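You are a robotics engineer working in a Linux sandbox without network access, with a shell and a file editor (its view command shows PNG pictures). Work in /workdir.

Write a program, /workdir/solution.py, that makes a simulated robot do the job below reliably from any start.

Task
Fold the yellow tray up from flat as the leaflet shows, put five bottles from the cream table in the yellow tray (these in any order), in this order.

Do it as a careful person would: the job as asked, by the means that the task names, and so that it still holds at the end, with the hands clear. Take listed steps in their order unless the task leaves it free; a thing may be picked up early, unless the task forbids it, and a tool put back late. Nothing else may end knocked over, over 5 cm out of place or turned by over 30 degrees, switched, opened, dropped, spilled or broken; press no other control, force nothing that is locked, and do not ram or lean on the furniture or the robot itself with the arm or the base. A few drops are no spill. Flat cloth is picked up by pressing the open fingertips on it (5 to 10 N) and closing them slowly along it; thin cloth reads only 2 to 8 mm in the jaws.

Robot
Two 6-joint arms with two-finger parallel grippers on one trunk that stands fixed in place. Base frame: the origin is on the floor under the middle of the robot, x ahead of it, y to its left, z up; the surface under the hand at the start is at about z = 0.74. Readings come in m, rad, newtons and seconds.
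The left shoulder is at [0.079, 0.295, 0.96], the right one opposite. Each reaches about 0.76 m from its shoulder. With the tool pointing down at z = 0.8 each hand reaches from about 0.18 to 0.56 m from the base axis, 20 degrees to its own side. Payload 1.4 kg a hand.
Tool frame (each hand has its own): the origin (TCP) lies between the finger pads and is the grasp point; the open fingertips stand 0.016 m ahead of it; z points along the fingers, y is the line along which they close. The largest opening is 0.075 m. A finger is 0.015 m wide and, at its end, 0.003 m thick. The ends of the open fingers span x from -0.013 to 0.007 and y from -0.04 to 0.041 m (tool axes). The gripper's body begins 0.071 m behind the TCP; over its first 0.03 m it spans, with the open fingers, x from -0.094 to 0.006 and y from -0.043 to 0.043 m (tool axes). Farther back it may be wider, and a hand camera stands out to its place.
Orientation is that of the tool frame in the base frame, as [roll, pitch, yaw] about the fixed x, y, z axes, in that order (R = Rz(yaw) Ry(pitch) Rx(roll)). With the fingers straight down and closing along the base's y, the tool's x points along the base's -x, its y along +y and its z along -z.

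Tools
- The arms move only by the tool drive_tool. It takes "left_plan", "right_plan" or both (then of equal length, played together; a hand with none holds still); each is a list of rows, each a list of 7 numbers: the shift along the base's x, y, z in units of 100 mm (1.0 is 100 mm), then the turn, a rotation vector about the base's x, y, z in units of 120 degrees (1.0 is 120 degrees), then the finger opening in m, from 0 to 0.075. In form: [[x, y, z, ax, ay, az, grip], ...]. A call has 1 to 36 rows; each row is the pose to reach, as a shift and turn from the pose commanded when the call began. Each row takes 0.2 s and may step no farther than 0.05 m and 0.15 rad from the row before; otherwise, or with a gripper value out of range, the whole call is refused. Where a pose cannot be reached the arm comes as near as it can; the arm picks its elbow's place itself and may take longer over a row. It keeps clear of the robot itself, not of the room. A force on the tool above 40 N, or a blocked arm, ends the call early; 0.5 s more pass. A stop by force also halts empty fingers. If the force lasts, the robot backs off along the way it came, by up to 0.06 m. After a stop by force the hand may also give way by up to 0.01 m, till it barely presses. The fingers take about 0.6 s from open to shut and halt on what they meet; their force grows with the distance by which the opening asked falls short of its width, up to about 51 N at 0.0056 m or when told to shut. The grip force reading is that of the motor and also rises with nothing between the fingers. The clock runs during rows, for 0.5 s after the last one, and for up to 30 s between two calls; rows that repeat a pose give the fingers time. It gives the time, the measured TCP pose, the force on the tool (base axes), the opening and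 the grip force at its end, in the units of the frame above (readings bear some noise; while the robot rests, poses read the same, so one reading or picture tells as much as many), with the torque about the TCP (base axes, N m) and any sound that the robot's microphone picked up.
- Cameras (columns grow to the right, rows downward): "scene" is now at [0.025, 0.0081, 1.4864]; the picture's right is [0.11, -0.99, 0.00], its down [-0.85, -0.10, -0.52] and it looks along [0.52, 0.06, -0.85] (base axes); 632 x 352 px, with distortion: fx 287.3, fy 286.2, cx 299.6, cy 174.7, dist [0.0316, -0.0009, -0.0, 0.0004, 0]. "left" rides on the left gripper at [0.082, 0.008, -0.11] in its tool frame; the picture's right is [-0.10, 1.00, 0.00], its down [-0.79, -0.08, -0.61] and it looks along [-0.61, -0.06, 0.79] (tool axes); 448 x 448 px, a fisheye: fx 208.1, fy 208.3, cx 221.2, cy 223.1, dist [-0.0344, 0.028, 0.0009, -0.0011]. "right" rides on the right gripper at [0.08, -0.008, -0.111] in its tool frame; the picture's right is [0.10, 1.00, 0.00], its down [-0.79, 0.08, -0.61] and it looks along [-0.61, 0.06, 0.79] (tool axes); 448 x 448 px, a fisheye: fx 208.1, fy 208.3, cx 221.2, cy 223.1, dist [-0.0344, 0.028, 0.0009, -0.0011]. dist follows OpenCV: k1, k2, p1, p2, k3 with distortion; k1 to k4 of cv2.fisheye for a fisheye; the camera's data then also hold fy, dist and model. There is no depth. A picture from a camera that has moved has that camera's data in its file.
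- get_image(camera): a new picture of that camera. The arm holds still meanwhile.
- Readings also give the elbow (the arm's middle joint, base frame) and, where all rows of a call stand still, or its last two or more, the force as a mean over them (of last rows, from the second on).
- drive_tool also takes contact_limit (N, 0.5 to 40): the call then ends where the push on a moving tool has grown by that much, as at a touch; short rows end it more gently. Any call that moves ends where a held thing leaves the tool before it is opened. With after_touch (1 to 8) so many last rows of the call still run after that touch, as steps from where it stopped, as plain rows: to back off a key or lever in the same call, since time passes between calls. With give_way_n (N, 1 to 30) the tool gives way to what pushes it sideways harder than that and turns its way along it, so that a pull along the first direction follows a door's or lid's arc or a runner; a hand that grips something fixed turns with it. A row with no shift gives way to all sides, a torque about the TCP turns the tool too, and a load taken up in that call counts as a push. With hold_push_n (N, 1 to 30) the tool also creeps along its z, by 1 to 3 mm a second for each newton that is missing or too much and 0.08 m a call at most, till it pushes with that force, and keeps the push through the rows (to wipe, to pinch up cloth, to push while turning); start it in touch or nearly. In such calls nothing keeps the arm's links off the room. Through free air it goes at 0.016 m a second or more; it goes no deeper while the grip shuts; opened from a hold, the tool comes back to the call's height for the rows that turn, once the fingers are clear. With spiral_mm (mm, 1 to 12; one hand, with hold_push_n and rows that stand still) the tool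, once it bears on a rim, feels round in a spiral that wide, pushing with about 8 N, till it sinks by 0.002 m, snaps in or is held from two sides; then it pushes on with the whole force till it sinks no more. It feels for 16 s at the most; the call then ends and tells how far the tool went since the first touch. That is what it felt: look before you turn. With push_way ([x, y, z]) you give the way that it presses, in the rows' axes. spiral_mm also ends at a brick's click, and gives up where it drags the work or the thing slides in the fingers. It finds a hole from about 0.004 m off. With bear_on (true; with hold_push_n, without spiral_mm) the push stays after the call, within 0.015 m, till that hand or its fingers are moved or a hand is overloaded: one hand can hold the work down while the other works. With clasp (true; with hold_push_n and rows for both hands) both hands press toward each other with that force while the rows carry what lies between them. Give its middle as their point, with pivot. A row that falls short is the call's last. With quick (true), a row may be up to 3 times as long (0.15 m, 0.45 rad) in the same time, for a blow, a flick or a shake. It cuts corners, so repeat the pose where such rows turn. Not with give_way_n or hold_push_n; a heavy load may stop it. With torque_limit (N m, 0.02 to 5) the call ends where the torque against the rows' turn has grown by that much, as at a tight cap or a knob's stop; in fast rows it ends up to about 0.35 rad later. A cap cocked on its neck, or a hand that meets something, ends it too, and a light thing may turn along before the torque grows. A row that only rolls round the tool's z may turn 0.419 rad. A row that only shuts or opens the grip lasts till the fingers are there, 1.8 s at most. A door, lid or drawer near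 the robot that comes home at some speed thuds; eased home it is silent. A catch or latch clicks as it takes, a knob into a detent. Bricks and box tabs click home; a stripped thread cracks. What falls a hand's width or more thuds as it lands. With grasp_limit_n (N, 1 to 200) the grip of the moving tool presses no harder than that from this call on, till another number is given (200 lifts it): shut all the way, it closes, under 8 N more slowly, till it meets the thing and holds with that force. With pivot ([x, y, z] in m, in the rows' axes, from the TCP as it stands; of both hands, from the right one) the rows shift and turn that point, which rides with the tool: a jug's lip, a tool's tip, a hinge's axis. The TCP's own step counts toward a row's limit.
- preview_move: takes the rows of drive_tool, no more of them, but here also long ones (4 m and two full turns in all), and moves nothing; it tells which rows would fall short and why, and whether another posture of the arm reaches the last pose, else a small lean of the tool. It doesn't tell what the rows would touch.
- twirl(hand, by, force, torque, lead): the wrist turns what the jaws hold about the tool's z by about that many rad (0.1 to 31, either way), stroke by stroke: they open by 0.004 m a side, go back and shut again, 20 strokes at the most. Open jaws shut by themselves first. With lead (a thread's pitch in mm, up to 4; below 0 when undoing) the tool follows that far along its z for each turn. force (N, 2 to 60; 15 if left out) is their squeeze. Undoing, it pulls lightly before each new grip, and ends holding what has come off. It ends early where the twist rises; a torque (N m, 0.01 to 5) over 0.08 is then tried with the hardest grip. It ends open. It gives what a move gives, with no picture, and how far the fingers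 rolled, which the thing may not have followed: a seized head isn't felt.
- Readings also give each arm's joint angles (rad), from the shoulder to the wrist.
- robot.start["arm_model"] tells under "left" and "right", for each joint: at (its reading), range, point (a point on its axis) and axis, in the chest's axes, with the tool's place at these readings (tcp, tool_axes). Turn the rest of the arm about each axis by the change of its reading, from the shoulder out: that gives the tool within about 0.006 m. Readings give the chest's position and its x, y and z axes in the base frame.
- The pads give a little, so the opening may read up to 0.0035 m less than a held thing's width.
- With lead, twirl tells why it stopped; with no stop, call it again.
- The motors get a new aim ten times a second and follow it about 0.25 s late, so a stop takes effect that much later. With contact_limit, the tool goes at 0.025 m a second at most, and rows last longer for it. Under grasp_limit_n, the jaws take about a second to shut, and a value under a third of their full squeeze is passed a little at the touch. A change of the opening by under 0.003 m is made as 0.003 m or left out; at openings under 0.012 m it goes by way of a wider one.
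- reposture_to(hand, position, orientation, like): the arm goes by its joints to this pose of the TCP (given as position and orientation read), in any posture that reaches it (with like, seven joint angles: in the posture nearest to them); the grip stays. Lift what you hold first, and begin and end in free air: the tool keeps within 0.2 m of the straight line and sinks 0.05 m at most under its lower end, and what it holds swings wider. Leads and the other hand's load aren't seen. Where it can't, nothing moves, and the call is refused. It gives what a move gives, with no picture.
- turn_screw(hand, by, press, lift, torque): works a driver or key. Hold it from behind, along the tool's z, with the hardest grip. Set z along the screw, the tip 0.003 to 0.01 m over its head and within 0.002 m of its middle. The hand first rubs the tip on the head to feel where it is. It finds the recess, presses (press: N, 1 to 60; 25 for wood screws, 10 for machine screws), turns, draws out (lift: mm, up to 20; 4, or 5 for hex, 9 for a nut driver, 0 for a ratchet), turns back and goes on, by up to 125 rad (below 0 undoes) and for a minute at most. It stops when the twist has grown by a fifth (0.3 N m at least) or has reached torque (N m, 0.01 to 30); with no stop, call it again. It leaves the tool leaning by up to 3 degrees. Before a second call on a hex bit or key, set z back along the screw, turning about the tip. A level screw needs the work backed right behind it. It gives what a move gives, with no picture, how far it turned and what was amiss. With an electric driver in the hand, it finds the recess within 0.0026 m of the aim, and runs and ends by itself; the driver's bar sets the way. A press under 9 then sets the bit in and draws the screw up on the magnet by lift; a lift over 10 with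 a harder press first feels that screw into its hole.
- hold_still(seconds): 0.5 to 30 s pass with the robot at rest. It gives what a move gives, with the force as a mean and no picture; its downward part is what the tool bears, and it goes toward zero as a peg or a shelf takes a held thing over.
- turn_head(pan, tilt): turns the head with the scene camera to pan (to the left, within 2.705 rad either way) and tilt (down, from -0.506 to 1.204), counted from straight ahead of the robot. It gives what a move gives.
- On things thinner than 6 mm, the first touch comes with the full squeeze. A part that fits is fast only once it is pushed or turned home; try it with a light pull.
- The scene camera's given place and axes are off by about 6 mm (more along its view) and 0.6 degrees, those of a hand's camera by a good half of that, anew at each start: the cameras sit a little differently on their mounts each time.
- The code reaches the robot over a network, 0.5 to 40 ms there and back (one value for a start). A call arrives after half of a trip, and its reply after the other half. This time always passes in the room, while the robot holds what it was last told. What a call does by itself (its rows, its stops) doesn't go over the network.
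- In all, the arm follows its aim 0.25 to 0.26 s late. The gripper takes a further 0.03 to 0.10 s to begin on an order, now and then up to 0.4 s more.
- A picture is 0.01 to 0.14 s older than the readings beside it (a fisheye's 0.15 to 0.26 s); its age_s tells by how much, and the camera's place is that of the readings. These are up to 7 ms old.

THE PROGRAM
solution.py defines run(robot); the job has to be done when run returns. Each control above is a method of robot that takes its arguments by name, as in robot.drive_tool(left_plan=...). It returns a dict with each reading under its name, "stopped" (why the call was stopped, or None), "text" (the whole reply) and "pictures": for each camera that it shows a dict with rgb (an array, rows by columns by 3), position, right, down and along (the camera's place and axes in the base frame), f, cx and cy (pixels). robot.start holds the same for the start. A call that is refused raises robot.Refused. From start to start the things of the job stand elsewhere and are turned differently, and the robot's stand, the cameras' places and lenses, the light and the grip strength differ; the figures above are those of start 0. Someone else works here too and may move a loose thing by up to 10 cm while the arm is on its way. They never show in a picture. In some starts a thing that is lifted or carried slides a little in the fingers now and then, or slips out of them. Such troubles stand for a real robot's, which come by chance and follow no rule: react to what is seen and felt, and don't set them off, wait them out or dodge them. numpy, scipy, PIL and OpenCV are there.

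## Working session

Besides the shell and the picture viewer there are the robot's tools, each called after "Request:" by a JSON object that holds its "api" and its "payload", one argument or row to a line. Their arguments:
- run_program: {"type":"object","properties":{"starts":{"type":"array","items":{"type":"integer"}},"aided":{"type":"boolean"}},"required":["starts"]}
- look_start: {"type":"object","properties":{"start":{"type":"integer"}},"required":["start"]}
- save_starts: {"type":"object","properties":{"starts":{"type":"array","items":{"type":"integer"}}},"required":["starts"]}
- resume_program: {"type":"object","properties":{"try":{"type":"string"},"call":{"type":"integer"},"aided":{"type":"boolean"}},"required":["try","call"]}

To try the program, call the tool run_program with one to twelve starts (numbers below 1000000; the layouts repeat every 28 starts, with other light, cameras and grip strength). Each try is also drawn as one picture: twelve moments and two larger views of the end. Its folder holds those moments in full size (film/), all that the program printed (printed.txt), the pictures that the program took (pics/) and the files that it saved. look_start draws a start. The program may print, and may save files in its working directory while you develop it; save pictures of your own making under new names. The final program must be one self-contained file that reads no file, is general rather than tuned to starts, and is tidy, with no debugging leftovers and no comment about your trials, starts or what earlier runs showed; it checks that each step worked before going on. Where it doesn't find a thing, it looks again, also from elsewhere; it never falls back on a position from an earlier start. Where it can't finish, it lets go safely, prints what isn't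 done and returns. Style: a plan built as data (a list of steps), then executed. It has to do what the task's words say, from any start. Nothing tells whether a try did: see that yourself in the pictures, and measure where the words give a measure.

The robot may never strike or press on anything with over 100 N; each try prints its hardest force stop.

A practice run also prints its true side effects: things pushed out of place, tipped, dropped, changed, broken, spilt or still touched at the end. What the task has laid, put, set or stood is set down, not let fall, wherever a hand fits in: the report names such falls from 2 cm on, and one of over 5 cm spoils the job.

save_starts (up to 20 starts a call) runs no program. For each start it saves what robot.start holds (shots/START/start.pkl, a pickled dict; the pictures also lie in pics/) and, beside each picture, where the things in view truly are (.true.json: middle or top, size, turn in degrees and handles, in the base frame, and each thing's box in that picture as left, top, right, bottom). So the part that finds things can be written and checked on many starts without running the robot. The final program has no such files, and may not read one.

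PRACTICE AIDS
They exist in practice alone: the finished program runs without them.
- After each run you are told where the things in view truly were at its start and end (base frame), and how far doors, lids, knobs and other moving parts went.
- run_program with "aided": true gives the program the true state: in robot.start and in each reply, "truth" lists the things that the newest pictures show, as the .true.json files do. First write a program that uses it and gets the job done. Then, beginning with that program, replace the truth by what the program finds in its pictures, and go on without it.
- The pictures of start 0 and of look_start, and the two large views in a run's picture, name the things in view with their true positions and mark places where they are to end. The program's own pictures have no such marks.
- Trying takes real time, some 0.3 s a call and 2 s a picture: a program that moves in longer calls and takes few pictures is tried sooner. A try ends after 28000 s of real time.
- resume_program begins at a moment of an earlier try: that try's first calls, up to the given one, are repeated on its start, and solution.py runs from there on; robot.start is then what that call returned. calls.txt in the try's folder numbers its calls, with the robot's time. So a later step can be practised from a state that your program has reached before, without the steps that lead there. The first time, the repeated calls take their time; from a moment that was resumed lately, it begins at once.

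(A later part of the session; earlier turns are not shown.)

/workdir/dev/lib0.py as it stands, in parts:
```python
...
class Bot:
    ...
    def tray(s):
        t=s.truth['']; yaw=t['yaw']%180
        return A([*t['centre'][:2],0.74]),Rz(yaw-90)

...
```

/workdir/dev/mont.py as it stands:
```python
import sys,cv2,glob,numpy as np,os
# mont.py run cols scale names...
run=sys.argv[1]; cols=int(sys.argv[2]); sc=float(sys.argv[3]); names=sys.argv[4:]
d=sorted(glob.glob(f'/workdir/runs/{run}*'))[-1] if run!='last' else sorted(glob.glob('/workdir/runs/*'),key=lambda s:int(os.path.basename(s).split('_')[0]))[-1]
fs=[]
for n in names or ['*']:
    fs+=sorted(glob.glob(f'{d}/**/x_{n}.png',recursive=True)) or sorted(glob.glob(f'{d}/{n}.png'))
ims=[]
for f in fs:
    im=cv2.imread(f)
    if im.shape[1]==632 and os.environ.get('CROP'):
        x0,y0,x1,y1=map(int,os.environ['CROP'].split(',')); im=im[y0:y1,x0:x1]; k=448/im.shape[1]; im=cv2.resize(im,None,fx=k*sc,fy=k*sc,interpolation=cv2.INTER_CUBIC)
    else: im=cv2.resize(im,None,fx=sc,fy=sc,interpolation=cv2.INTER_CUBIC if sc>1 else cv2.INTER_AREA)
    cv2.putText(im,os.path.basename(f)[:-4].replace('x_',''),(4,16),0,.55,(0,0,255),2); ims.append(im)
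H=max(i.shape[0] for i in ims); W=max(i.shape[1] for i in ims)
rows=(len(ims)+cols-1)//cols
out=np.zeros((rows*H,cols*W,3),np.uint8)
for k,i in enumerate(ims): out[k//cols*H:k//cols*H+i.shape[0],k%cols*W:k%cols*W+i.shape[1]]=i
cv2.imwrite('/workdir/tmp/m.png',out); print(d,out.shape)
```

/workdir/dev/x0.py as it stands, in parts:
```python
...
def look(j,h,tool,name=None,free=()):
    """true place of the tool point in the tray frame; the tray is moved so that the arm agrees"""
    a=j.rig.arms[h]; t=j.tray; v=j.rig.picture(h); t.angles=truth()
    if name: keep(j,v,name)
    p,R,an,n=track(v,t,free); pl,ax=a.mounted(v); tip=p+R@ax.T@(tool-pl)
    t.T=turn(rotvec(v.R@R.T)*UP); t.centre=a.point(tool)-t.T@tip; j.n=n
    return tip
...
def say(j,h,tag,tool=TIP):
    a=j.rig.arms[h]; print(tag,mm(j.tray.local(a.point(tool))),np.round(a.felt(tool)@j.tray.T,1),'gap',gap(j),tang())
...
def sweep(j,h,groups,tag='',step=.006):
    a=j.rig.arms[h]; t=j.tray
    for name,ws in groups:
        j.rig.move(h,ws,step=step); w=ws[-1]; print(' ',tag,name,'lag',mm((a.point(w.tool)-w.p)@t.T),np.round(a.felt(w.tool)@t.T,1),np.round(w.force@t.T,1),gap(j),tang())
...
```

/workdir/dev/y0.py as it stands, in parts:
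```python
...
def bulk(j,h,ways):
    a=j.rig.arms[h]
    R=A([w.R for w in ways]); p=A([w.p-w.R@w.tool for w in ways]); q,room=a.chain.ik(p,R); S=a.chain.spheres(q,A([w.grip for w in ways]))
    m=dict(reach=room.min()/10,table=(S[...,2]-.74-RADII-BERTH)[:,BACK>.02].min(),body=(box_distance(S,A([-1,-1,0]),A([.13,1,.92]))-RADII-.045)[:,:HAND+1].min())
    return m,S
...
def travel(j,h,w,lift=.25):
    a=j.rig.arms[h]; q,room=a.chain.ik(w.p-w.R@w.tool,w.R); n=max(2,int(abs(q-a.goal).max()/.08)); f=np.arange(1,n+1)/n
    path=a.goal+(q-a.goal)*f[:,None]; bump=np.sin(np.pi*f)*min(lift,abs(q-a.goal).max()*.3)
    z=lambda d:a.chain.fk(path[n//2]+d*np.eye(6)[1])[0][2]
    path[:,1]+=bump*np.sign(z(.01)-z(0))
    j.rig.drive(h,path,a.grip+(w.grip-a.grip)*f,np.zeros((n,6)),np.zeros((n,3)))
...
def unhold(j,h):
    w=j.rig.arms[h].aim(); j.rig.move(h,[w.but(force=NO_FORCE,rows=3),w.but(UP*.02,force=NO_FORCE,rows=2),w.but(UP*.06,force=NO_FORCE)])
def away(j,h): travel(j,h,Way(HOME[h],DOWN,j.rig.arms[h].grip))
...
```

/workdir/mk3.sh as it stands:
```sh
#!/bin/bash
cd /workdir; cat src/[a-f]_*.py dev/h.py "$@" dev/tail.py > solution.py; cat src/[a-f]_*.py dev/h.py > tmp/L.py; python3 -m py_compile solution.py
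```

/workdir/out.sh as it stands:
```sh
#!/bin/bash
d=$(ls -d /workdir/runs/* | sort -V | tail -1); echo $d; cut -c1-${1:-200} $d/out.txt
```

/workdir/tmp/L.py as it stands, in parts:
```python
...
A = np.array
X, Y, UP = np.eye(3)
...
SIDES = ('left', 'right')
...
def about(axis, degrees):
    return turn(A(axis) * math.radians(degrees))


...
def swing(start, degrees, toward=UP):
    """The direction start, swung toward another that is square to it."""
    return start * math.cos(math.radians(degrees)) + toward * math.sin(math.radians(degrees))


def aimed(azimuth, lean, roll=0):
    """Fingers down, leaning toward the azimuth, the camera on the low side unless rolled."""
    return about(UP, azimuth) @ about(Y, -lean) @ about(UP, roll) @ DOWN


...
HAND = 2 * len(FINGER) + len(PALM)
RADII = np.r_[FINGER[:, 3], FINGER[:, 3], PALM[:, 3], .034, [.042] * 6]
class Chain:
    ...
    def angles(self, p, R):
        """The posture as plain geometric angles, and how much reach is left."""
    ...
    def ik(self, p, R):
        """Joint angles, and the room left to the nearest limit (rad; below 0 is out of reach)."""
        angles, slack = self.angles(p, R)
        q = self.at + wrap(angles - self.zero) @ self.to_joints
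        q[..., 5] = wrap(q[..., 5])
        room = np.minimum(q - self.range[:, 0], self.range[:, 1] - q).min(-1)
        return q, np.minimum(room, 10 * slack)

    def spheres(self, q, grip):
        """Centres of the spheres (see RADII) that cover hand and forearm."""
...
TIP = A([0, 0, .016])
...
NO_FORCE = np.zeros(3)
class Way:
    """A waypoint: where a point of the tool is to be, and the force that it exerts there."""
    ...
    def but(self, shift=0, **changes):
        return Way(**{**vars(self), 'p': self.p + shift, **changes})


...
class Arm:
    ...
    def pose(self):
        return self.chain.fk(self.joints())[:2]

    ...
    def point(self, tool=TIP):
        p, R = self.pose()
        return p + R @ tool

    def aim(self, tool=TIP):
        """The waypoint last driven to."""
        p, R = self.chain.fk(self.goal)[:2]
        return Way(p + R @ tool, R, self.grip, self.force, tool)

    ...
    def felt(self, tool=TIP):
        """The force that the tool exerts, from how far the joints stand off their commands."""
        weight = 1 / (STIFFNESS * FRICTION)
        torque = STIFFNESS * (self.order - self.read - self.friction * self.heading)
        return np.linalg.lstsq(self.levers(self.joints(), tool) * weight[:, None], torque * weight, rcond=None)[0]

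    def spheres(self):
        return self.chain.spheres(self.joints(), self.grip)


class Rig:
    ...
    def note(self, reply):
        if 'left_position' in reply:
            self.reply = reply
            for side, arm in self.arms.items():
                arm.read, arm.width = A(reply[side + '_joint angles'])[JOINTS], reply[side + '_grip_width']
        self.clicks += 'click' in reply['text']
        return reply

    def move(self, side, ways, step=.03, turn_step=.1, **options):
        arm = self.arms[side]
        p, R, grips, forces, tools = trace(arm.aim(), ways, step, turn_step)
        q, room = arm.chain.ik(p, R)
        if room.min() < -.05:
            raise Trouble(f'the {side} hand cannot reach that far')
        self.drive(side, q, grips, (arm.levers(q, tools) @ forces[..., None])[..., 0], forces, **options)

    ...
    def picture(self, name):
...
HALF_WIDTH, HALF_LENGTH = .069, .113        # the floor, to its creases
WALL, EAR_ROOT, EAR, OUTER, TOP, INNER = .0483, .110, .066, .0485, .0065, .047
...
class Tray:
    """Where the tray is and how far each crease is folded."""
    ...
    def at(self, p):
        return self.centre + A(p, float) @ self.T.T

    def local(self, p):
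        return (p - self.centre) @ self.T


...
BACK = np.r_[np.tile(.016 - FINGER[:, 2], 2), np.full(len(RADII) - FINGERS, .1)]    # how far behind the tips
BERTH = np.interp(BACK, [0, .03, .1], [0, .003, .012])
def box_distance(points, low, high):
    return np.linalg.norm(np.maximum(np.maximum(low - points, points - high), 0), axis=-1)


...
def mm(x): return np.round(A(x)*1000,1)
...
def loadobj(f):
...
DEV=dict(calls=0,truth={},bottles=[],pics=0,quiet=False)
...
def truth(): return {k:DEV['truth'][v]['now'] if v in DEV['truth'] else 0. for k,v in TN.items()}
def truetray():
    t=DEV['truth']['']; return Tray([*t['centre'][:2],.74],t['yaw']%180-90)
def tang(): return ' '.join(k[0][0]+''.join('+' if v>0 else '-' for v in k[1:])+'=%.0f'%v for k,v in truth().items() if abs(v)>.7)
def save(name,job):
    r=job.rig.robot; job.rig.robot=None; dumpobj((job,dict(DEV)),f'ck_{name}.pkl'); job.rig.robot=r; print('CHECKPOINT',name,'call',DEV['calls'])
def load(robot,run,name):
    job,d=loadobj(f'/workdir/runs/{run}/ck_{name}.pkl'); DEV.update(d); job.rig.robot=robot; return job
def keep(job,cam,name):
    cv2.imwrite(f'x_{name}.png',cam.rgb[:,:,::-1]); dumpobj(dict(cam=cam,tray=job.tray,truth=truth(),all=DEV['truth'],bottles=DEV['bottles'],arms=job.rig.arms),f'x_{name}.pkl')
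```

Request:
{"api": "resume_program", "payload": {
  "try": "032_start19",
  "call": 29,
  "aided": true
}}

```text
start 19: the program ran to its end; ended at 98 s after 35 calls; force stops 0; side effects: none; picture: runs/052_start19/film.png
truly, at the start (base frame, m): yellow tray middle [0.431, 0.049, 0.741], turned 98.0 degrees; bottle middle [0.46, 0.326, 0.778], turned -20.0 degrees; yellow tray inside top [0.427, 0.049, 0.743], turned 98.0 degrees; bottle middle [0.596, 0.3, 0.778], turned 58.0 degrees; bottle middle [0.374, -0.218, 0.778], turned 150.0 degrees; bottle middle [0.341, 0.332, 0.778], turned -94.0 degrees; bottle middle [0.428, -0.296, 0.778], turned -58.0 degrees; yellow tray left back ear middle [0.359, -0.103, 0.741], turned to 0.0 degrees (shut 90.0, open 0.0); yellow tray right back ear middle [0.321, 0.176, 0.741], turned to 0.0 degrees (shut 90.0, open 0.0); yellow tray right wall top middle [0.408, 0.212, 0.741], turned to 0.0 degrees (shut 90.0, open 0.0); yellow tray right inner wall middle [0.405, 0.239, 0.741], turned to 0.0 degrees (shut 90.0, open 0.0); yellow tray right outer wall middle [0.412, 0.185, 0.741], turned to 0.0 degrees (shut 90.0, open 0.0); yellow tray back wall middle [0.338, 0.036, 0.741], turned to 0.0 degrees (shut 90.0, open 0.0); yellow tray left outer wall middle [0.449, -0.087, 0.741], turned to 0.0 degrees (shut 90.0, open 0.0); yellow tray left wall top middle [0.453, -0.114, 0.741], turned to 0.0 degrees (shut 90.0, open 0.0); yellow tray left inner wall middle [0.457, -0.141, 0.741], turned to 0.0 degrees (shut 90.0, open 0.0)
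truly, at the end (base frame, m): yellow tray middle [0.431, 0.049, 0.742], turned 98.0 degrees; bottle middle [0.46, 0.326, 0.778], turned -20.0 degrees; yellow tray inside top [0.427, 0.048, 0.743], turned 98.0 degrees; bottle middle [0.596, 0.3, 0.778], turned 58.0 degrees; bottle middle [0.374, -0.218, 0.778], turned 150.0 degrees; bottle middle [0.341, 0.332, 0.778], turned -94.0 degrees; bottle middle [0.428, -0.296, 0.778], turned -58.0 degrees; yellow tray front wall middle [0.523, 0.061, 0.741], turned to -0.0 degrees (shut 90.0, open 0.0); yellow tray back wall middle [0.338, 0.036, 0.741], turned to -0.0 degrees (shut 90.0, open 0.0); yellow tray left back ear middle [0.359, -0.103, 0.742], turned to 0.0 degrees (shut 90.0, open 0.0); yellow tray right front ear middle [0.502, 0.2, 0.742], turned to 0.1 degrees (shut 90.0, open 0.0); yellow tray right outer wall middle [0.412, 0.185, 0.742], turned to 0.0 degrees (shut 90.0, open 0.0); yellow tray left outer wall middle [0.449, -0.087, 0.742], turned to 0.0 degrees (shut 90.0, open 0.0); yellow tray left front ear middle [0.541, -0.078, 0.742], turned to 0.1 degrees (shut 90.0, open 0.0); yellow tray right wall top middle [0.408, 0.212, 0.742], turned to -0.0 degrees (shut 90.0, open 0.0); yellow tray left wall top middle [0.453, -0.115, 0.742], turned to -0.0 degrees (shut 90.0, open 0.0)
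truly, parts that move: yellow tray left back ear turns from 90 (shut) to 0 (open) degrees: 0 at the start, 0 to 0 on the way, 0 at the end; yellow tray right back ear turns from 90 (shut) to 0 (open) degrees: 0 at the start, 0 to 0 on the way, 0 at the end; yellow tray right wall top turns from 90 (shut) to 0 (open) degrees: 0 at the start, 0 to 0 on the way, -0 at the end; yellow tray right inner wall turns from 90 (shut) to 0 (open) degrees: 0 at the start, 0 to 0 on the way, -0 at the end; yellow tray right outer wall turns from 90 (shut) to 0 (open) degrees: 0 at the start, 0 to 0 on the way, 0 at the end; yellow tray back wall turns from 90 (shut) to 0 (open) degrees: 0 at the start, 0 to 0 on the way, -0 at the end; yellow tray left outer wall turns from 90 (shut) to 0 (open) degrees: 0 at the start, 0 to 0 on the way, 0 at the end; yellow tray left wall top turns from 90 (shut) to 0 (open) degrees: 0 at the start, 0 to 0 on the way, -0 at the end
```

```bash
cd /workdir && ./out.sh 220
```

```text
/workdir/runs/052_start19
pin1 5.1 hold ('left', 0.083, np.float64(0.03), -15, -10, 90) {'reach': 13, 'table': 18, 'body': 296, 'tray': 10} work ('right', np.float64(-0.03), np.int64(8), 20, 90) {'reach': 45, 'table': 20, 'body': 96, 'tray': 19} 
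hold [83.5 31.2  0.9] [ -0.1   0.2 -18.9] gap 305 
preload [79.4 31.5 -0.4] [ -3.3   0.3 -18.9] gap 304 
   reading [3.7, 0.2, 21.6]
  land [-125.9  -29.7    5.8] [ 0.  -0.2  0.6] 108 91
  land [-119.6  -29.     0.7] [-0.1 -0.3  0.6] 111 87
  land [-120.9  -29.2    0.4] [-0.1 -0.1 -1. ] 110 88
  land [-127.2  -29.4   -0. ] [ 0.  -0.5  0.8] 111 94
   in lag [55.2 10.  17. ] [ 1.1  0.3 -0.5] [ 7.5 -0.   0. ] 58 
   3 lag [60.8 12.9 19.9] [ 0.7  0.1 -1. ] [ 7.5 -0.   0.2] 61 
   8 lag [62.  14.1 22.4] [-0.  -0.6  0.8] [7.6 0.  0.5] 62 
   10 lag [61.2 12.4 20.4] [ 0.1 -0.5  1. ] [ 7.7 -0.   0.7] 64 
   12 lag [61.5 12.2 20.7] [ 0.  -0.5  0.8] [7.8 0.  0.4] 64 
   15 lag [60.8 11.3 18.3] [ 0.  -0.5  0.8] [ 7.8  0.  -0. ] 64 
   20 lag [58.7  9.2 14.8] [-0.3 -0.7  1.7] [ 7.7 -0.  -0.7] 65 
   25 lag [58.5  6.2 15.7] [ 0.5  0.2 -1.2] [ 7.6 -0.  -1.4] 58 
   30 lag [55.2  4.2 12.7] [ 0.  -0.1  0.2] [ 7.5 -0.  -2. ] 53 
   40 lag [48.6 -1.4  1.2] [-0.5 -0.2  1.9] [ 7.   0.  -3.3] 40 
   50 lag [41.6 -4.4 -6.4] [-0.6 -0.3  2.3] [ 6.4  0.  -4.5] 27 
   58 lag [ 36.2  -6.9 -12.1] [-0.2 -0.   1. ] [ 5.7 -0.  -5.3] 17 
top [  7.  -36.  146.4] [-0.1  0.   0.7] gap 17 
   45 lag [13.7 -3.4 -5.2] [-0.2  0.3  0.4] [ 2.1 -0.  -2.1] 58 
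   35 lag [12.1 -1.1 -0.1] [ 0.3  0.8 -2.1] [ 1.6  0.  -1.1] 70 
   25 lag [ 6.7 -1.1 -0.9] [-0.2  0.2  0.8] [ 0.9  0.  -0.4] 91 
   20 lag [ 0.3 -2.4 -2.1] [-0.5 -0.1  2.2] [0. 0. 0.] 94 
let [-136.9  -30.    63.3] [-0.1 -0.   0.7] gap 120 
free [81.8 22.  61.9] [-0.1  0.2 -1.2] gap 106 
CHECKPOINT far call 64
cpu 5 s
```

```bash
cd /workdir && cat > tmp/p.py <<'E'
exec(open('/workdir/tmp/L.py').read()); exec(open('/workdir/dev/x0.py').read()); exec(open('/workdir/dev/x1.py').read()); exec(open('/workdir/dev/y0.py').read())
j,d=loadobj('/workdir/runs/032_start19/ck_cal.pkl'); DEV.update(d)
print(np.degrees(j.rig.arms['left'].chain.range).round())
def ok(h,P,R,g=.003):
    a=j.rig.arms[h]; q,room=a.chain.ik(P-R@TIP,R); S=a.chain.spheres(q,np.full(P.shape[:-1],g))
    tb=(S[...,2]-.74-RADII-BERTH*.5)[...,BACK>.02].min(-1); body=(box_distance(S,A([-1,-1,0]),A([.13,1,.92]))-RADII-.045)[...,:HAND+1].min(-1)
    return (room>.06)&(tb>0)&(body>0)
def wall(h,t,s):
    ths=np.arange(30,151,5); best=None
    for e in(1,-1):
        for gam in range(-30,31,10):
            for roll in(90,-90):
                Q=A([about(-s*Y,th-90) for th in ths]); R=t.T@Q@pose(0,gam,roll); P=t.at(A([s*.069,e*.11,.0015])+Q@A([0,0,.02]))
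                o=ok(h,P,R)
                if not o[ths==140][0]: continue
                i=np.nonzero(~o[:23])[0]; lo=ths[i[-1]+1] if len(i) else 30
                if best is None or lo<best: best=lo
    return best
def earsw(h,t,s):
    al=np.arange(-70,71,5); best=0
    for e in(1,-1):
        for roll in(0,180):
            # alpha: lean of the tool about the hinge; wall angle = alpha - alpha0
            for a0 in range(-55,21,10):
                ths=np.arange(0,91,10); Q=A([about(-s*Y,th) for th in ths]); R=t.T@Q@about(X,-e*22)@aimed(0,-s*(-a0),roll)
                P=t.at(A([s*.069,e*.11,.0015])+Q@A([s*.023,e*.014,.034])); o=ok(h,P,R); i=np.nonzero(~o)[0]; hi=90 if not len(i) else ths[i[0]]-10
                best=max(best,hi)
    return best
yaws=range(-50,51,10)
print('yaw',list(yaws))
for x in(.39,.45,.5):
  for y in(.03,.12,.2):
    for h in SIDES:
      print(x,y,h[0],'wall near',' '.join('%3s'%(wall(h,Tray([x,y,.74],w),-1) or '.') for w in yaws),'| far',' '.join('%3s'%(wall(h,Tray([x,y,.74],w),1) or '.') for w in yaws),
        '| ear near',' '.join('%2d'%earsw(h,Tray([x,y,.74],w),-1) for w in yaws),'| far',' '.join('%2d'%earsw(h,Tray([x,y,.74],w),1) for w in yaws))
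E
python3 tmp/p.py; python3 - <<'E'
import json,glob
for n in range(28):
    names={}
    for f in glob.glob(f'/workdir/shots/{n}/pics/*.true.json'):
        d=json.load(open(f)); d=d if isinstance(d,list) else d['things']
        for t in d:
            if 'tray' not in t['name'] and t['name']!='bottle': names[t['name']]=t
    if n<3: print(n,names.keys())
E
```

```text
[[-148.  173.]
 [ -88.  118.]
 [   2.  175.]
 [ -88.   88.]
 [   2.  178.]
 [-118.  118.]]
yaw [-50, -40, -30, -20, -10, 0, 10, 20, 30, 40, 50]
0.39 0.03 l wall near   .   .   .   .   .  60  70  55  45  30  30 | far  85  85  85  80  75  65  55  50  45  30  30 | ear near 60 70 70 80 50 40 30  0  0  0  0 | far 30  0 40 50 50 60 70 80 90 80 70
0.39 0.03 r wall near  65  35  45  70  70  95   .   .   .   .   . | far  30  30  40  45  55  65  75  85  90  95  95 | ear near  0  0  0  0 30 40 50 70 70 60 60 | far 70 80 90 80 70 60 50 40 40  0  0
0.39 0.12 l wall near   .   .   .   .   . 135  60  55  40  30  30 | far  70  70  75  75  70  65  60  50  50  40  35 | ear near 60 70 70 80 50 40 30 50  0  0  0 | far 40 40 40 50 60 60 70 80 90 80 70
0.39 0.12 r wall near  95  85  80  70  70   .   .   .   .   .   . | far  30  30  40  45  60  75  80  90 100 105 110 | ear near  0  0  0  0 30 40 40 70 60 50 50 | far 70 80 90 80 70 60 40 40  0  0  0
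0.39 0.2 l wall near  30  35   .   .   .  85  60  55  40  30  30 | far  65  65  65  70  65  65  65  55  55  45  45 | ear near 70 70 70 80 40 40 30 70 60 60  0 | far 50 50 60 50 50 60 70 70 70 70 70
0.39 0.2 r wall near 105  95  80  70  70   .   .   .   .   .   . | far   .  30  50  55  70  85  95 100 110 115 120 | ear near  0  0  0  0 30 40 40 60 50 40 40 | far 70 80 90 70 60 50 40  0  0  0  0
0.45 0.03 l wall near   .   .   .   .   .   .   .  55  55  30  40 | far  95  95  95  95  85  75  65  60  45  30  30 | ear near 50 50 60 70 70 70 60 60 50 40 50 | far  0  0  0  0 40 50 60 70 80 90 90
0.45 0.03 r wall near  55  55  55  55 130   .   .   .   .   .   . | far  30  30  45  60  70  80  90  95 100 105 100 | ear near 50 50 50 60 60 70 70 60 60 50 40 | far 90 90 80 70 60 50 40  0  0  0  0
0.45 0.12 l wall near   .   .   .   .   .   .   .  60  30  30  30 | far  75  85  85  85  85  75  70  60  55  40  30 | ear near 50 60 60 70 70 70 60 60 50 40 40 | far 50 40 40  0 40 50 60 70 80 90 90
0.45 0.12 r wall near  65  60  55  55   .   .   .   .   .   .   . | far  30  30  45  65  75  85  95 105 110 115 115 | ear near 50 50 60 60 60 70 60 60 50 40 40 | far 90 90 80 70 50 40  0  0  0  0  0
0.45 0.2 l wall near  80   .   .   .   .   .   .   .  30  30  30 | far  65  75  75  80  80  75  75  65  60  50  40 | ear near 50 60 60 70 70 70 60 50 50 40 40 | far 60 60 50 40 40 50 50 60 70 80 90
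0.45 0.2 r wall near  75  60  60  60   .   .   .   .   .   .   . | far  30  30  55  75  85  95 105 115 120 125 130 | ear near 50 50 60 70 50 60 50 50 40 30 30 | far 90 90 70 60 40  0  0  0  0  0  0
0.5 0.03 l wall near   .   .   .   .   .   .   .  40  40  30  30 | far 100 105 105 100  95  90  75  70  60  40  30 | ear near 50 50 50 60 60 70 80 90 80 80 80 | far  0  0  0  0  0 40 50 60 70 80 90
0.5 0.03 r wall near  30  30  40  40   .   .   .   .   .   .   . | far  30  40  60  70  85  90 100 105 110 110 110 | ear near 80 80 80 90 80 70 60 50 50 40 40 | far 90 90 70 60 50 40  0  0  0  0  0
0.5 0.12 l wall near   .   .   .   .   .   .   .   .  40  30  30 | far  85  90  95  95  95  90  80  70  60  50  35 | ear near 70 60 50 60 60 70 80 90 80 80 80 | far 40 40  0  0  0 40 50 60 70 80 90
0.5 0.12 r wall near  45  40  40   .   .   .   .   .   .   .   . | far  30  40  65  80  90  95 105 115 120 125 125 | ear near 80 80 80 80 70 60 50 50 40 30 30 | far 90 80 70 50 40  0  0  0  0  0  0
0.5 0.2 l wall near   .   .   .   .   .   .   .   .  50  40  30 | far  70  80  85  90  90  90  85  75  65  55  45 | ear near 80 70 60 70 60 70 80 70 80 80 80 | far 60 50 40  0  0 40 40 50 60 70 80
0.5 0.2 r wall near  70  50  45   .   .   .   .   .   .   .   . | far  30  45  75  90 100 110 115 125 130 135 140 | ear near 60 80 80 70 60 50 50 40 30 30 20 | far 90 80 60 40  0  0  0  0  0  0  0
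0 dict_keys([])
1 dict_keys(['deer card', 'fish card', 'car card', 'small bowl'])
2 dict_keys([])
```

```bash
cd /workdir && python3 dev/tops.py 7 5 3 11 17 23
```

```text
(no output)
```

View /workdir/tmp/m.png

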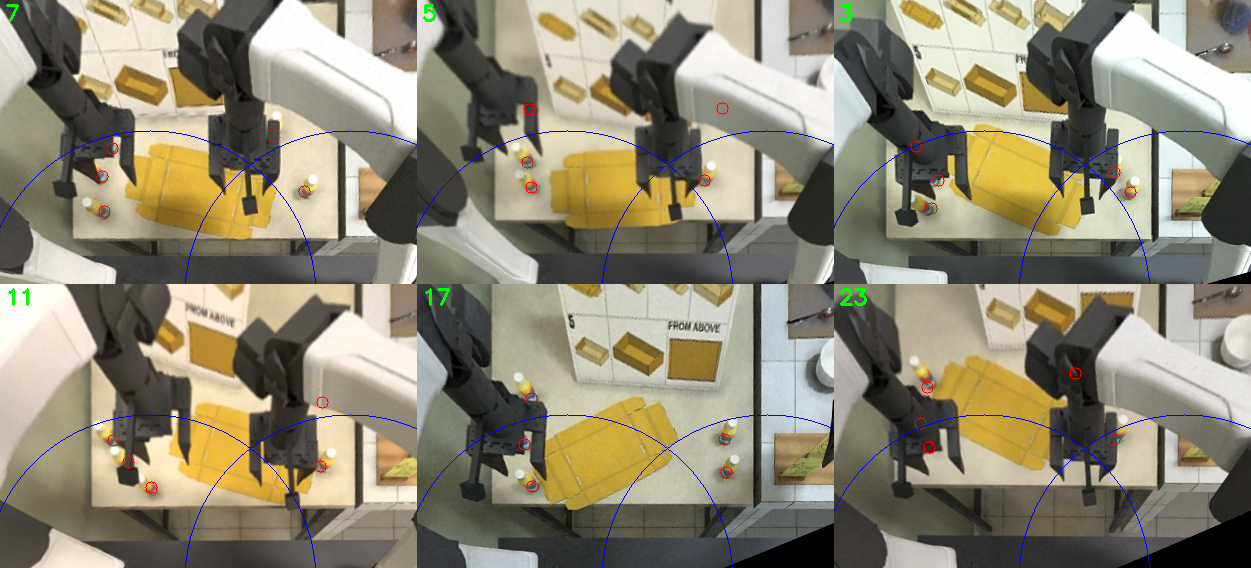

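```bash
cd /workdir
cat >> dev/y0.py <<'E'
def wallway(t,s,u,al,gam,roll,d0=.018,n=0,g=0,F=0):
    Q=about(-s*Y,al-90); return Way(t.at(A([s*HALF_WIDTH,u,.0015])+Q@A([s*n,0,d0])),t.T@Q@pose(0,gam,roll),g,-UP*F)
def plan_wall(j,s,e,top,hands=SIDES,us=(.112,)):
    t=j.tray; t.angles=truth(); th0=t.angles['wall',s]; res=[]
    for h in hands:
        for al in range(40,91,5):
            for gam in range(-30,31,10):
                for roll in(90,-90):
                  for u in us:
                    ws=[wallway(t,s,e*u,al,gam,roll,.05,.02,.06),wallway(t,s,e*u,al,gam,roll,.02,.02,.06)]+[wallway(t,s,e*u,a,gam,roll) for a in np.linspace(al,top,5)]
                    m,S=bulk(j,h,ws); res.append((min(min(m.values()),.008)-abs(al-th0-15)*1e-4-abs(gam)*4e-5,(h,e*u,al,gam,roll),m))
    sc,c,m=max(res,key=lambda r:r[0]); print('wall',c,{k:round(v*1000) for k,v in m.items()}); return c
def wallpinch(j,h,s,u,al,gam,roll,d0=.018):
    t=j.tray; a=j.rig.arms[h]; rel=math.radians(al-truth()['wall',s]); n0,n1=d0*math.tan(rel)-.010,WALL*math.sin(rel)+.012
    W=lambda d,n,g:wallway(t,s,u,al,gam,roll,d,n,g); g=n1-n0; n=(n0+n1)/2
    travel(j,h,W(.08,n,g)); j.rig.move(h,[W(.055,n,g)]); print(' tip',mm(look(j,h,TIP,f'wa{s}')),j.n)
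    sweep(j,h,[('down',[W(d0+.003,n,g)]),('close',[W(d0,n*f,g*f).but(rows=2) for f in(.7,.4)]),('close',[W(d0,n*f,g*f).but(rows=2) for f in(.2,0,0)])],step=.012)
    print(' width',a.width,'tip',mm(look(j,h,TIP,f'wp{s}')),j.n)
def wallswing(j,h,s,u,gam,roll,angles,F=4,d0=.018):
    t=j.tray; a=j.rig.arms[h]
    for al in angles:
        if al<0: j.rig.note(j.rig.robot.hold_still(seconds=-al)); keep(j,j.rig.picture('scene'),f'wtop{s}'); continue
        w=wallway(t,s,u,al,gam,roll,d0,F=F); j.rig.move(h,[w],turn_step=.08); R=t.T.T@a.pose()[1]; nrm=R[:,1]*np.sign(R[:,1]@swing(s*X,al+90))
        print(al,'hand %.1f'%(math.degrees(math.atan2(nrm[2],nrm[0]*s))%360-90),'lag',mm((a.point()-w.p)@t.T),np.round(a.felt()@t.T,1),'w',a.width,tang(),DEV['truth']['']['tilt'],DEV['truth']['']['centre'])
def release(j,h,g=.03,back=.06):
    a=j.rig.arms[h]; w=a.aim().but(force=NO_FORCE,rows=2); j.rig.move(h,[w,w.but(grip=g,rows=3),w.but(-w.R[:,2]*back,grip=g)]); look(j,h,TIP,'rel'); say(j,h,'released')
E
cat > dev/y1.py <<'E'
def run(robot):
    j=load(robot,'038_start19','rel'); t=j.tray
    unhold(j,'right'); away(j,'right')
    h,u,al,gam,roll=plan_wall(j,1,1,143,['left'])
    wallpinch(j,h,1,u,al,gam,roll); save('pinch',j)
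    wallswing(j,h,1,u,gam,roll,[80,90,100,115,130,143,-30,143,120,100,88]); release(j,h); save('far',j)
E
./mk3.sh dev/x0.py dev/x1.py dev/y0.py dev/y1.py
```

```text
(no output)
```

Request:
{"api": "resume_program", "payload": {
  "try": "038_start19",
  "call": 62,
  "aided": true
}}

```text
start 19: the program ran to its end; ended at 100 s after 10 calls; force stops 0; side effects: none; picture: runs/053_start19/film.png
truly, at the start (base frame, m): yellow tray middle [0.431, 0.049, 0.741], turned 98.0 degrees; bottle middle [0.46, 0.326, 0.778], turned -20.0 degrees; yellow tray inside top [0.427, 0.049, 0.743], turned 98.0 degrees; bottle middle [0.596, 0.3, 0.778], turned 58.0 degrees; bottle middle [0.374, -0.218, 0.778], turned 150.0 degrees; bottle middle [0.341, 0.332, 0.778], turned -94.0 degrees; bottle middle [0.428, -0.296, 0.778], turned -58.0 degrees; yellow tray left back ear middle [0.359, -0.103, 0.741], turned to 0.0 degrees (shut 90.0, open 0.0); yellow tray right back ear middle [0.321, 0.176, 0.741], turned to 0.0 degrees (shut 90.0, open 0.0); yellow tray right wall top middle [0.408, 0.212, 0.741], turned to 0.0 degrees (shut 90.0, open 0.0); yellow tray right inner wall middle [0.405, 0.239, 0.741], turned to 0.0 degrees (shut 90.0, open 0.0); yellow tray right outer wall middle [0.412, 0.185, 0.741], turned to 0.0 degrees (shut 90.0, open 0.0); yellow tray back wall middle [0.338, 0.036, 0.741], turned to 0.0 degrees (shut 90.0, open 0.0); yellow tray left outer wall middle [0.449, -0.087, 0.741], turned to 0.0 degrees (shut 90.0, open 0.0); yellow tray left wall top middle [0.453, -0.114, 0.741], turned to 0.0 degrees (shut 90.0, open 0.0); yellow tray left inner wall middle [0.457, -0.141, 0.741], turned to 0.0 degrees (shut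 90.0, open 0.0)
truly, at the end (base frame, m): yellow tray middle [0.36, 0.034, 0.741], turned 105.0 degrees; bottle middle [0.46, 0.326, 0.778], turned -20.0 degrees; yellow tray inside top [0.356, 0.033, 0.743], turned 105.0 degrees; bottle middle [0.596, 0.3, 0.778], turned 58.0 degrees; bottle middle [0.374, -0.218, 0.778], turned 150.0 degrees; bottle middle [0.341, 0.332, 0.778], turned -94.0 degrees; bottle middle [0.428, -0.296, 0.778], turned -58.0 degrees; yellow tray right front ear middle [0.409, 0.192, 0.756], turned to 11.4 degrees (shut 90.0, open 0.0); yellow tray front wall middle [0.448, 0.058, 0.751], turned to 22.7 degrees (shut 90.0, open 0.0); yellow tray right outer wall middle [0.325, 0.167, 0.742], turned to 0.0 degrees (shut 90.0, open 0.0); yellow tray right wall top middle [0.317, 0.193, 0.742], turned to 0.0 degrees (shut 90.0, open 0.0); yellow tray right inner wall middle [0.31, 0.219, 0.742], turned to 0.0 degrees (shut 90.0, open 0.0); deer card middle [0.353, -0.452, 0.824], turned -90.0 degrees; yellow tray right back ear middle [0.235, 0.146, 0.742], turned to 0.2 degrees (shut 90.0, open 0.0); yellow tray back wall middle [0.27, 0.01, 0.742], turned to 0.0 degrees (shut 90.0, open 0.0); yellow tray left front ear middle [0.483, -0.078, 0.75], turned to 0.0 degrees (shut 90.0, open 0.0)
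truly, parts that move: yellow tray left back ear turns from 90 (shut) to 0 (open) degrees: 0 at the start, 0 to 0 on the way, 0 at the end; yellow tray right back ear turns from 90 (shut) to 0 (open) degrees: 0 at the start, 0 to 0.4 on the way, 0.2 at the end; yellow tray right wall top turns from 90 (shut) to 0 (open) degrees: 0 at the start, 0 to 0 on the way, 0 at the end; yellow tray right inner wall turns from 90 (shut) to 0 (open) degrees: 0 at the start, 0 to 0 on the way, 0 at the end; yellow tray right outer wall turns from 90 (shut) to 0 (open) degrees: 0 at the start, 0 to 0.2 on the way, 0 at the end; yellow tray back wall turns from 90 (shut) to 0 (open) degrees: 0 at the start, 0 to 0 on the way, 0 at the end; yellow tray left outer wall turns from 90 (shut) to 0 (open) degrees: 0 at the start, 0 to 0.7 on the way, 0.7 at the end; yellow tray left wall top turns from 90 (shut) to 0 (open) degrees: 0 at the start, 0 to 0 on the way, -0 at the end
```

```bash
cd /workdir && ./out.sh 220
```

```text
/workdir/runs/053_start19
wall ('left', 0.112, 75, 0, 90) {'reach': 8, 'table': 16, 'body': 77}
 tip [140.7 104.5  31.3] 83
   down lag [ 4.1 -1.6  1.9] [-0.5 -0.3 -2. ] [0. 0. 0.] 384 w+=24 e++=36
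   close lag [-0.1  0.7 -2.9] [0.  0.1 1.5] [0. 0. 0.] 376 w+=25 e++=27
   close lag [ 0.7  0.1 -1.9] [-0.1 -0.2 -0.4] [0. 0. 0.] 370 w+=30 e++=-2
 width 0.0036 tip [107.6 112.2  24.3] 75
CHECKPOINT pinch call 71
   note: 72 ['stopped in row 2 (left hand): the held thing left the tool; the commanded pose is now the measured one']
 call last):
  File "solution.py", line 928, in run
    try: _run(Spy(robot))
         ~~~~^^^^^^^^^^^^
  File "solution.py", line 923, in run
    wallswing(j,h,1,u,gam,roll,[80,90,100,115,130,143,-30,143,120,100,88]); release(j,h); save('far',j)
    ~~~~~~~~~^^^^^^^^^^^^^^^^^^^^^^^^^^^^^^^^^^^^^^^^^^^^^^^^^^^^^^^^^^^^^
  File "solution.py", line 914, in wallswing
    w=wallway(t,s,u,al,gam,roll,d0,F=F); j.rig.move(h,[w],turn_step=.08); R=t.T.T@a.pose()[1]; nrm=R[:,1]*np.sign(R[:,1]@swing(s*X,al+90))
                                         ~~~~~~~~~~^^^^^^^^^^^^^^^^^^^^^
  File "solution.py", line 326, in move
    self.drive(side, q, grips, (arm.levers(q, tools) @ forces[..., None])[..., 0], forces, **options)
    ~~~~~~~~~~^^^^^^^^^^^^^^^^^^^^^^^^^^^^^^^^^^^^^^^^^^^^^^^^^^^^^^^^^^^^^^^^^^^^^^^^^^^^^^^^^^^^^^^
  File "solution.py", line 350, in drive
    raise Trouble(f"the {side} arm was stopped: {reply['stopped'] or 'out of reach'}")
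<run_path>.Trouble: the left arm was stopped: stopped in row 2 (left hand): the held thing left the tool; the commanded pose is now the measured one

cpu 1 s
```

```bash
cd /workdir && python3 dev/mont.py last 2 1.3 wa1 wp1
```

```text
/workdir/runs/053_start19 (582, 1164, 3)
```

View /workdir/tmp/m.png

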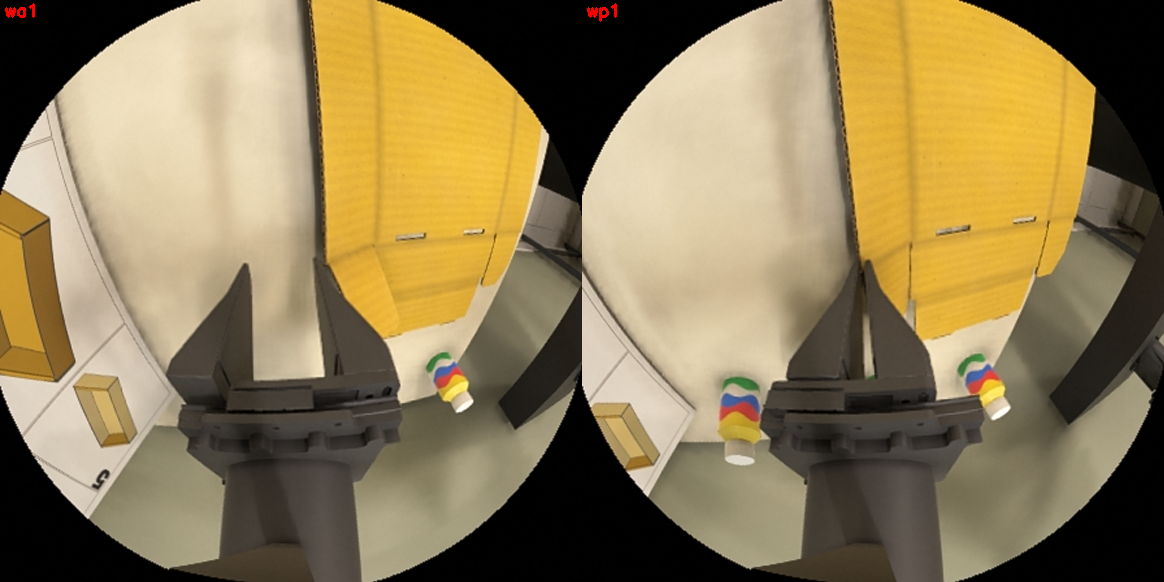

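```bash
cd /workdir && cat runs/053_start19/calls.txt | tail -12 | cut -c1-150; cat > tmp/p.py <<'E'
exec(open('/workdir/tmp/L.py').read())
for n in('wa1','wp1'):
    d=loadobj(f'/workdir/runs/053_start19/x_{n}.pkl'); print(d['all']['']['centre'],d['all']['']['yaw'],d['tray'].centre,d['arms']['left'].point(),d['truth'])
j,d=loadobj('/workdir/runs/038_start19/ck_rel.pkl'); print(j.tray.centre,d['truth'][''])
E
python3 tmp/p.py
```

```text
61 82.2 s drive_tool
62 82.3 s get_image
63 84.3 s drive_tool
64 87.2 s drive_tool
65 93.3 s drive_tool
66 94.2 s drive_tool
67 94.2 s get_image
68 95.6 s drive_tool
69 96.9 s drive_tool
70 98.6 s drive_tool
71 98.6 s get_image
72 100.2 s drive_tool
[0.43, 0.049, 0.741] 98.0 [0.4257 0.0501 0.741 ] [0.5401 0.1752 0.7786] {('wall', 1): 24.4, ('wall', -1): 0.0, ('ear', 1, 1): 36.0, ('ear', -1, 1): 0.0, ('outer', 1): 0.0, ('top', 1): -0.0, ('inner', 1): -0.0, ('ear', 1, -1): 0.0, ('ear', -1, -1): 0.0, ('outer', -1): 0.7, ('top', -1): -0.0, ('inner', -1): -0.0}
[0.389, 0.047, 0.742] 97.0 [0.4148 0.0528 0.7473] [0.4734 0.1738 0.7643] {('wall', 1): 30.2, ('wall', -1): 0.0, ('ear', 1, 1): -2.2, ('ear', -1, 1): 0.4, ('outer', 1): 0.2, ('top', 1): 0.0, ('inner', 1): 0.0, ('ear', 1, -1): 0.0, ('ear', -1, -1): 0.0, ('outer', -1): 0.7, ('top', -1): -0.0, ('inner', -1): -0.0}Traceback (most recent call last):
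  File "/workdir/tmp/p.py", line 4, in <module>
    j,d=loadobj('/workdir/runs/038_start19/ck_rel.pkl'); print(j.tray.centre,d['truth'][''])
        ~~~~~~~^^^^^^^^^^^^^^^^^^^^^^^^^^^^^^^^^^^^^^^^
  File "<string>", line 589, in loadobj
  File "<string>", line 587, in fix
  File "<string>", line 587, in <genexpr>
  File "<string>", line 584, in fix
KeyError: 'Job'
```

```bash
cd /workdir && cat >> dev/y0.py <<'E'
def truelook(j,h=None,name=None):
    v=j.rig.picture(h or 'scene'); n=truetray(); j.tray.centre,j.tray.T=n.centre,n.T; j.tray.angles=truth()
    if name: keep(j,v,name)
def wallpinch(j,h,s,u,gam,roll,F=12,al=89):
    t=j.tray; a=j.rig.arms[h]; R=t.T@about(-s*Y,al-90)@pose(0,gam,roll); k=-np.sign(R[:,1]@t.T@X*s)
    def W(g,z,F=0,v=.064): return Way(t.at([s*v,u,.003+z]),R,g,-UP*F,A([.0073 if R[2,0]<0 else -.006,k*g/2,.016]))
    travel(j,h,W(.068,.07)); j.rig.move(h,[W(.068,.035)]); truelook(j,h,f'wa{s}')
    sweep(j,h,[('down',[W(.068,.005),W(.068,0),W(.068,0,F).but(rows=3)])]+[(g,[W(g,0,F,.066).but(rows=2)]) for g in(.05,.04,.03,.02,.01,0,0)],step=.012)
    truelook(j,h,f'wp{s}'); print(' width',a.width,mm(t.local(a.point())))
E
cat > dev/y1.py <<'E'
def run(robot):
    j=load(robot,'038_start19','rel'); t=j.tray
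    unhold(j,'right'); away(j,'right'); truelook(j)
    h,u,gam,roll='left',.112,0,90
    wallpinch(j,h,1,u,gam,roll); save('pinch',j)
    wallswing(j,h,1,u,gam,roll,[100,115,130,143,-30,143,120,100,88],d0=.005); release(j,h); save('far',j)
E
./mk3.sh dev/x0.py dev/x1.py dev/y0.py dev/y1.py
```

```text
(no output)
```

Request:
{"api": "resume_program", "payload": {
  "try": "038_start19",
  "call": 62,
  "aided": true
}}

```text
start 19: the program ran to its end; ended at 146 s after 27 calls; force stops 0; side effects: none; picture: runs/054_start19/film.png
truly, at the start (base frame, m): yellow tray middle [0.431, 0.049, 0.741], turned 98.0 degrees; bottle middle [0.46, 0.326, 0.778], turned -20.0 degrees; yellow tray inside top [0.427, 0.049, 0.743], turned 98.0 degrees; bottle middle [0.596, 0.3, 0.778], turned 58.0 degrees; bottle middle [0.374, -0.218, 0.778], turned 150.0 degrees; bottle middle [0.341, 0.332, 0.778], turned -94.0 degrees; bottle middle [0.428, -0.296, 0.778], turned -58.0 degrees; yellow tray left back ear middle [0.359, -0.103, 0.741], turned to 0.0 degrees (shut 90.0, open 0.0); yellow tray right back ear middle [0.321, 0.176, 0.741], turned to 0.0 degrees (shut 90.0, open 0.0); yellow tray right wall top middle [0.408, 0.212, 0.741], turned to 0.0 degrees (shut 90.0, open 0.0); yellow tray right inner wall middle [0.405, 0.239, 0.741], turned to 0.0 degrees (shut 90.0, open 0.0); yellow tray right outer wall middle [0.412, 0.185, 0.741], turned to 0.0 degrees (shut 90.0, open 0.0); yellow tray back wall middle [0.338, 0.036, 0.741], turned to 0.0 degrees (shut 90.0, open 0.0); yellow tray left outer wall middle [0.449, -0.087, 0.741], turned to 0.0 degrees (shut 90.0, open 0.0); yellow tray left wall top middle [0.453, -0.114, 0.741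], turned to 0.0 degrees (shut 90.0, open 0.0); yellow tray left inner wall middle [0.457, -0.141, 0.741], turned to 0.0 degrees (shut 90.0, open 0.0)
truly, at the end (base frame, m): yellow tray middle [0.465, 0.046, 0.741], turned 105.0 degrees; bottle middle [0.46, 0.326, 0.778], turned -20.0 degrees; yellow tray inside top [0.461, 0.045, 0.743], turned 105.0 degrees; bottle middle [0.596, 0.3, 0.778], turned 58.0 degrees; bottle middle [0.374, -0.218, 0.778], turned 150.0 degrees; bottle middle [0.341, 0.332, 0.778], turned -94.0 degrees; bottle middle [0.428, -0.296, 0.778], turned -58.0 degrees; yellow tray right front ear middle [0.497, 0.2, 0.764], turned to 1.4 degrees (shut 90.0, open 0.0); yellow tray right outer wall middle [0.43, 0.179, 0.742], turned to 0.4 degrees (shut 90.0, open 0.0); yellow tray right wall top middle [0.423, 0.205, 0.742], turned to 1.2 degrees (shut 90.0, open 0.0); yellow tray front wall middle [0.534, 0.065, 0.766], turned to 84.2 degrees (shut 90.0, open 0.0); yellow tray right inner wall middle [0.416, 0.231, 0.743], turned to 1.2 degrees (shut 90.0, open 0.0); yellow tray right back ear middle [0.34, 0.158, 0.742], turned to 1.1 degrees (shut 90.0, open 0.0); deer card middle [0.353, -0.452, 0.824], turned -90.0 degrees; yellow tray back wall middle [0.375, 0.022, 0.742], turned to 1.0 degrees (shut 90.0, open 0.0); yellow tray left front ear middle [0.571, -0.071, 0.764], turned to -1.3 degrees (shut 90.0, open 0.0)
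truly, parts that move: yellow tray left back ear turns from 90 (shut) to 0 (open) degrees: 0 at the start, 0 to 0 on the way, 0 at the end; yellow tray right back ear turns from 90 (shut) to 0 (open) degrees: 0 at the start, 0 to 1.2 on the way, 1.1 at the end; yellow tray right wall top turns from 90 (shut) to 0 (open) degrees: 0 at the start, 0 to 4.7 on the way, 1.2 at the end; yellow tray right inner wall turns from 90 (shut) to 0 (open) degrees: 0 at the start, 0 to 3.3 on the way, 1.2 at the end; yellow tray right outer wall turns from 90 (shut) to 0 (open) degrees: 0 at the start, -9.5 to 1.8 on the way, 0.4 at the end; yellow tray back wall turns from 90 (shut) to 0 (open) degrees: 0 at the start, 0 to 1 on the way, 1 at the end; yellow tray left outer wall turns from 90 (shut) to 0 (open) degrees: 0 at the start, 0 to 0.7 on the way, 0.1 at the end; yellow tray left wall top turns from 90 (shut) to 0 (open) degrees: 0 at the start, 0 to 0 on the way, -0 at the end
```

```bash
cd /workdir && ./out.sh 220
```

```text
/workdir/runs/054_start19
   down lag [ 0.9 -0.4  0.7] [ -0.   -0.1 -12.4] [  0.   0. -12.] 369 w+=22 e++=36 o+=2
   0.05 lag [-0.1 -0.  -2.1] [ -0.1   0.2 -11.1] [  0.   0. -12.] 366 w+=22 e++=36 o+=1
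   0.04 lag [ 3.9  0.3 -1.2] [ -0.4   0.1 -11.1] [  0.   0. -12.] 365 w+=22 e++=36 o+=1
   0.03 lag [10.3  0.   2.3] [ -0.6  -0.4 -13.2] [  0.   0. -12.] 364 w+=28 e++=36 o+=1
   0.02 lag [14.6  0.2  8.1] [ -0.6  -0.9 -14.5] [  0.   0. -12.] 362 w+=37 e++=36 o+=1
   0.01 lag [15.6  0.2 16.1] [  0.2  -1.7 -17.8] [  0.   0. -12.] 358 w+=51 e++=36 o+=1
   0 lag [10.6 -0.3 24.4] [  1.6  -2.6 -21.8] [  0.   0. -12.] 352 w+=70 e++=30 o+=1
   0 lag [11.1 -0.5 24.4] [  1.6  -2.5 -21.8] [  0.   0. -12.] 352 w+=70 e++=30 o+=1
 width 0.007 [ 73.2 106.1  27.6]
CHECKPOINT pinch call 77
100 hand 99.4 lag [-0.9 -5.9 25. ] [  4.9  -2.9 -17.4] w 0.006 w+=82 e++=25 o+=1 0 [0.435, 0.049, 0.742]
115 hand 115.7 lag [  5.  -11.4  25.9] [ 10.8  -4.8 -22.3] w 0.0066 w+=96 e++=22 0 [0.448, 0.046, 0.742]
130 hand 135.8 lag [ 21.  -16.   34.9] [  4.6  -1.1 -10.9] w 0.007 w+=114 e++=23 o+=-10 t+=5 i+=3 2 [0.474, 0.044, 0.745]
143 hand 147.1 lag [ 13.7 -14.4  23.3] [-1.6  1.8 -5. ] w 0.004 w+=137 w-=1 e++=-3 t+=1 i+=1 0 [0.48, 0.047, 0.742]
143 hand 146.9 lag [ 11.5 -13.4  21.2] [ 0.   1.2 -6.1] w 0.0032 w+=141 w-=1 e++=-11 e-+=1 o+=2 t+=1 i+=1 e+-=-15 1 [0.481, 0.048, 0.744]
120 hand 123.2 lag [ 13.7 -12.4  19.8] [  3.1  -0.6 -10.2] w 0.002 w+=123 w-=1 e++=-1 e-+=1 o+=1 t+=1 i+=1 e+-=-1 0 [0.482, 0.048, 0.741]
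100 hand 104.6 lag [ 24.2 -13.1  26.3] [  0.7  -0.6 -11.3] w 0.002 w+=104 w-=1 e++=-1 e-+=1 o+=1 t+=1 i+=1 e+-=-1 0 [0.482, 0.048, 0.742]
88 hand 93.6 lag [ 28.7 -14.   27.4] [ -0.7  -0.2 -11.1] w 0.002 w+=94 w-=1 e++=-1 e-+=1 o+=1 t+=1 i+=1 e+-=-1 0 [0.48, 0.049, 0.742]
released [ 63.4 108.2  66.9] [ 0.2  0.3 -1.5] gap 349 w+=84 w-=1 e++=1 e-+=1 t+=1 i+=1 e+-=-1
CHECKPOINT far call 89
cpu 1 s
```

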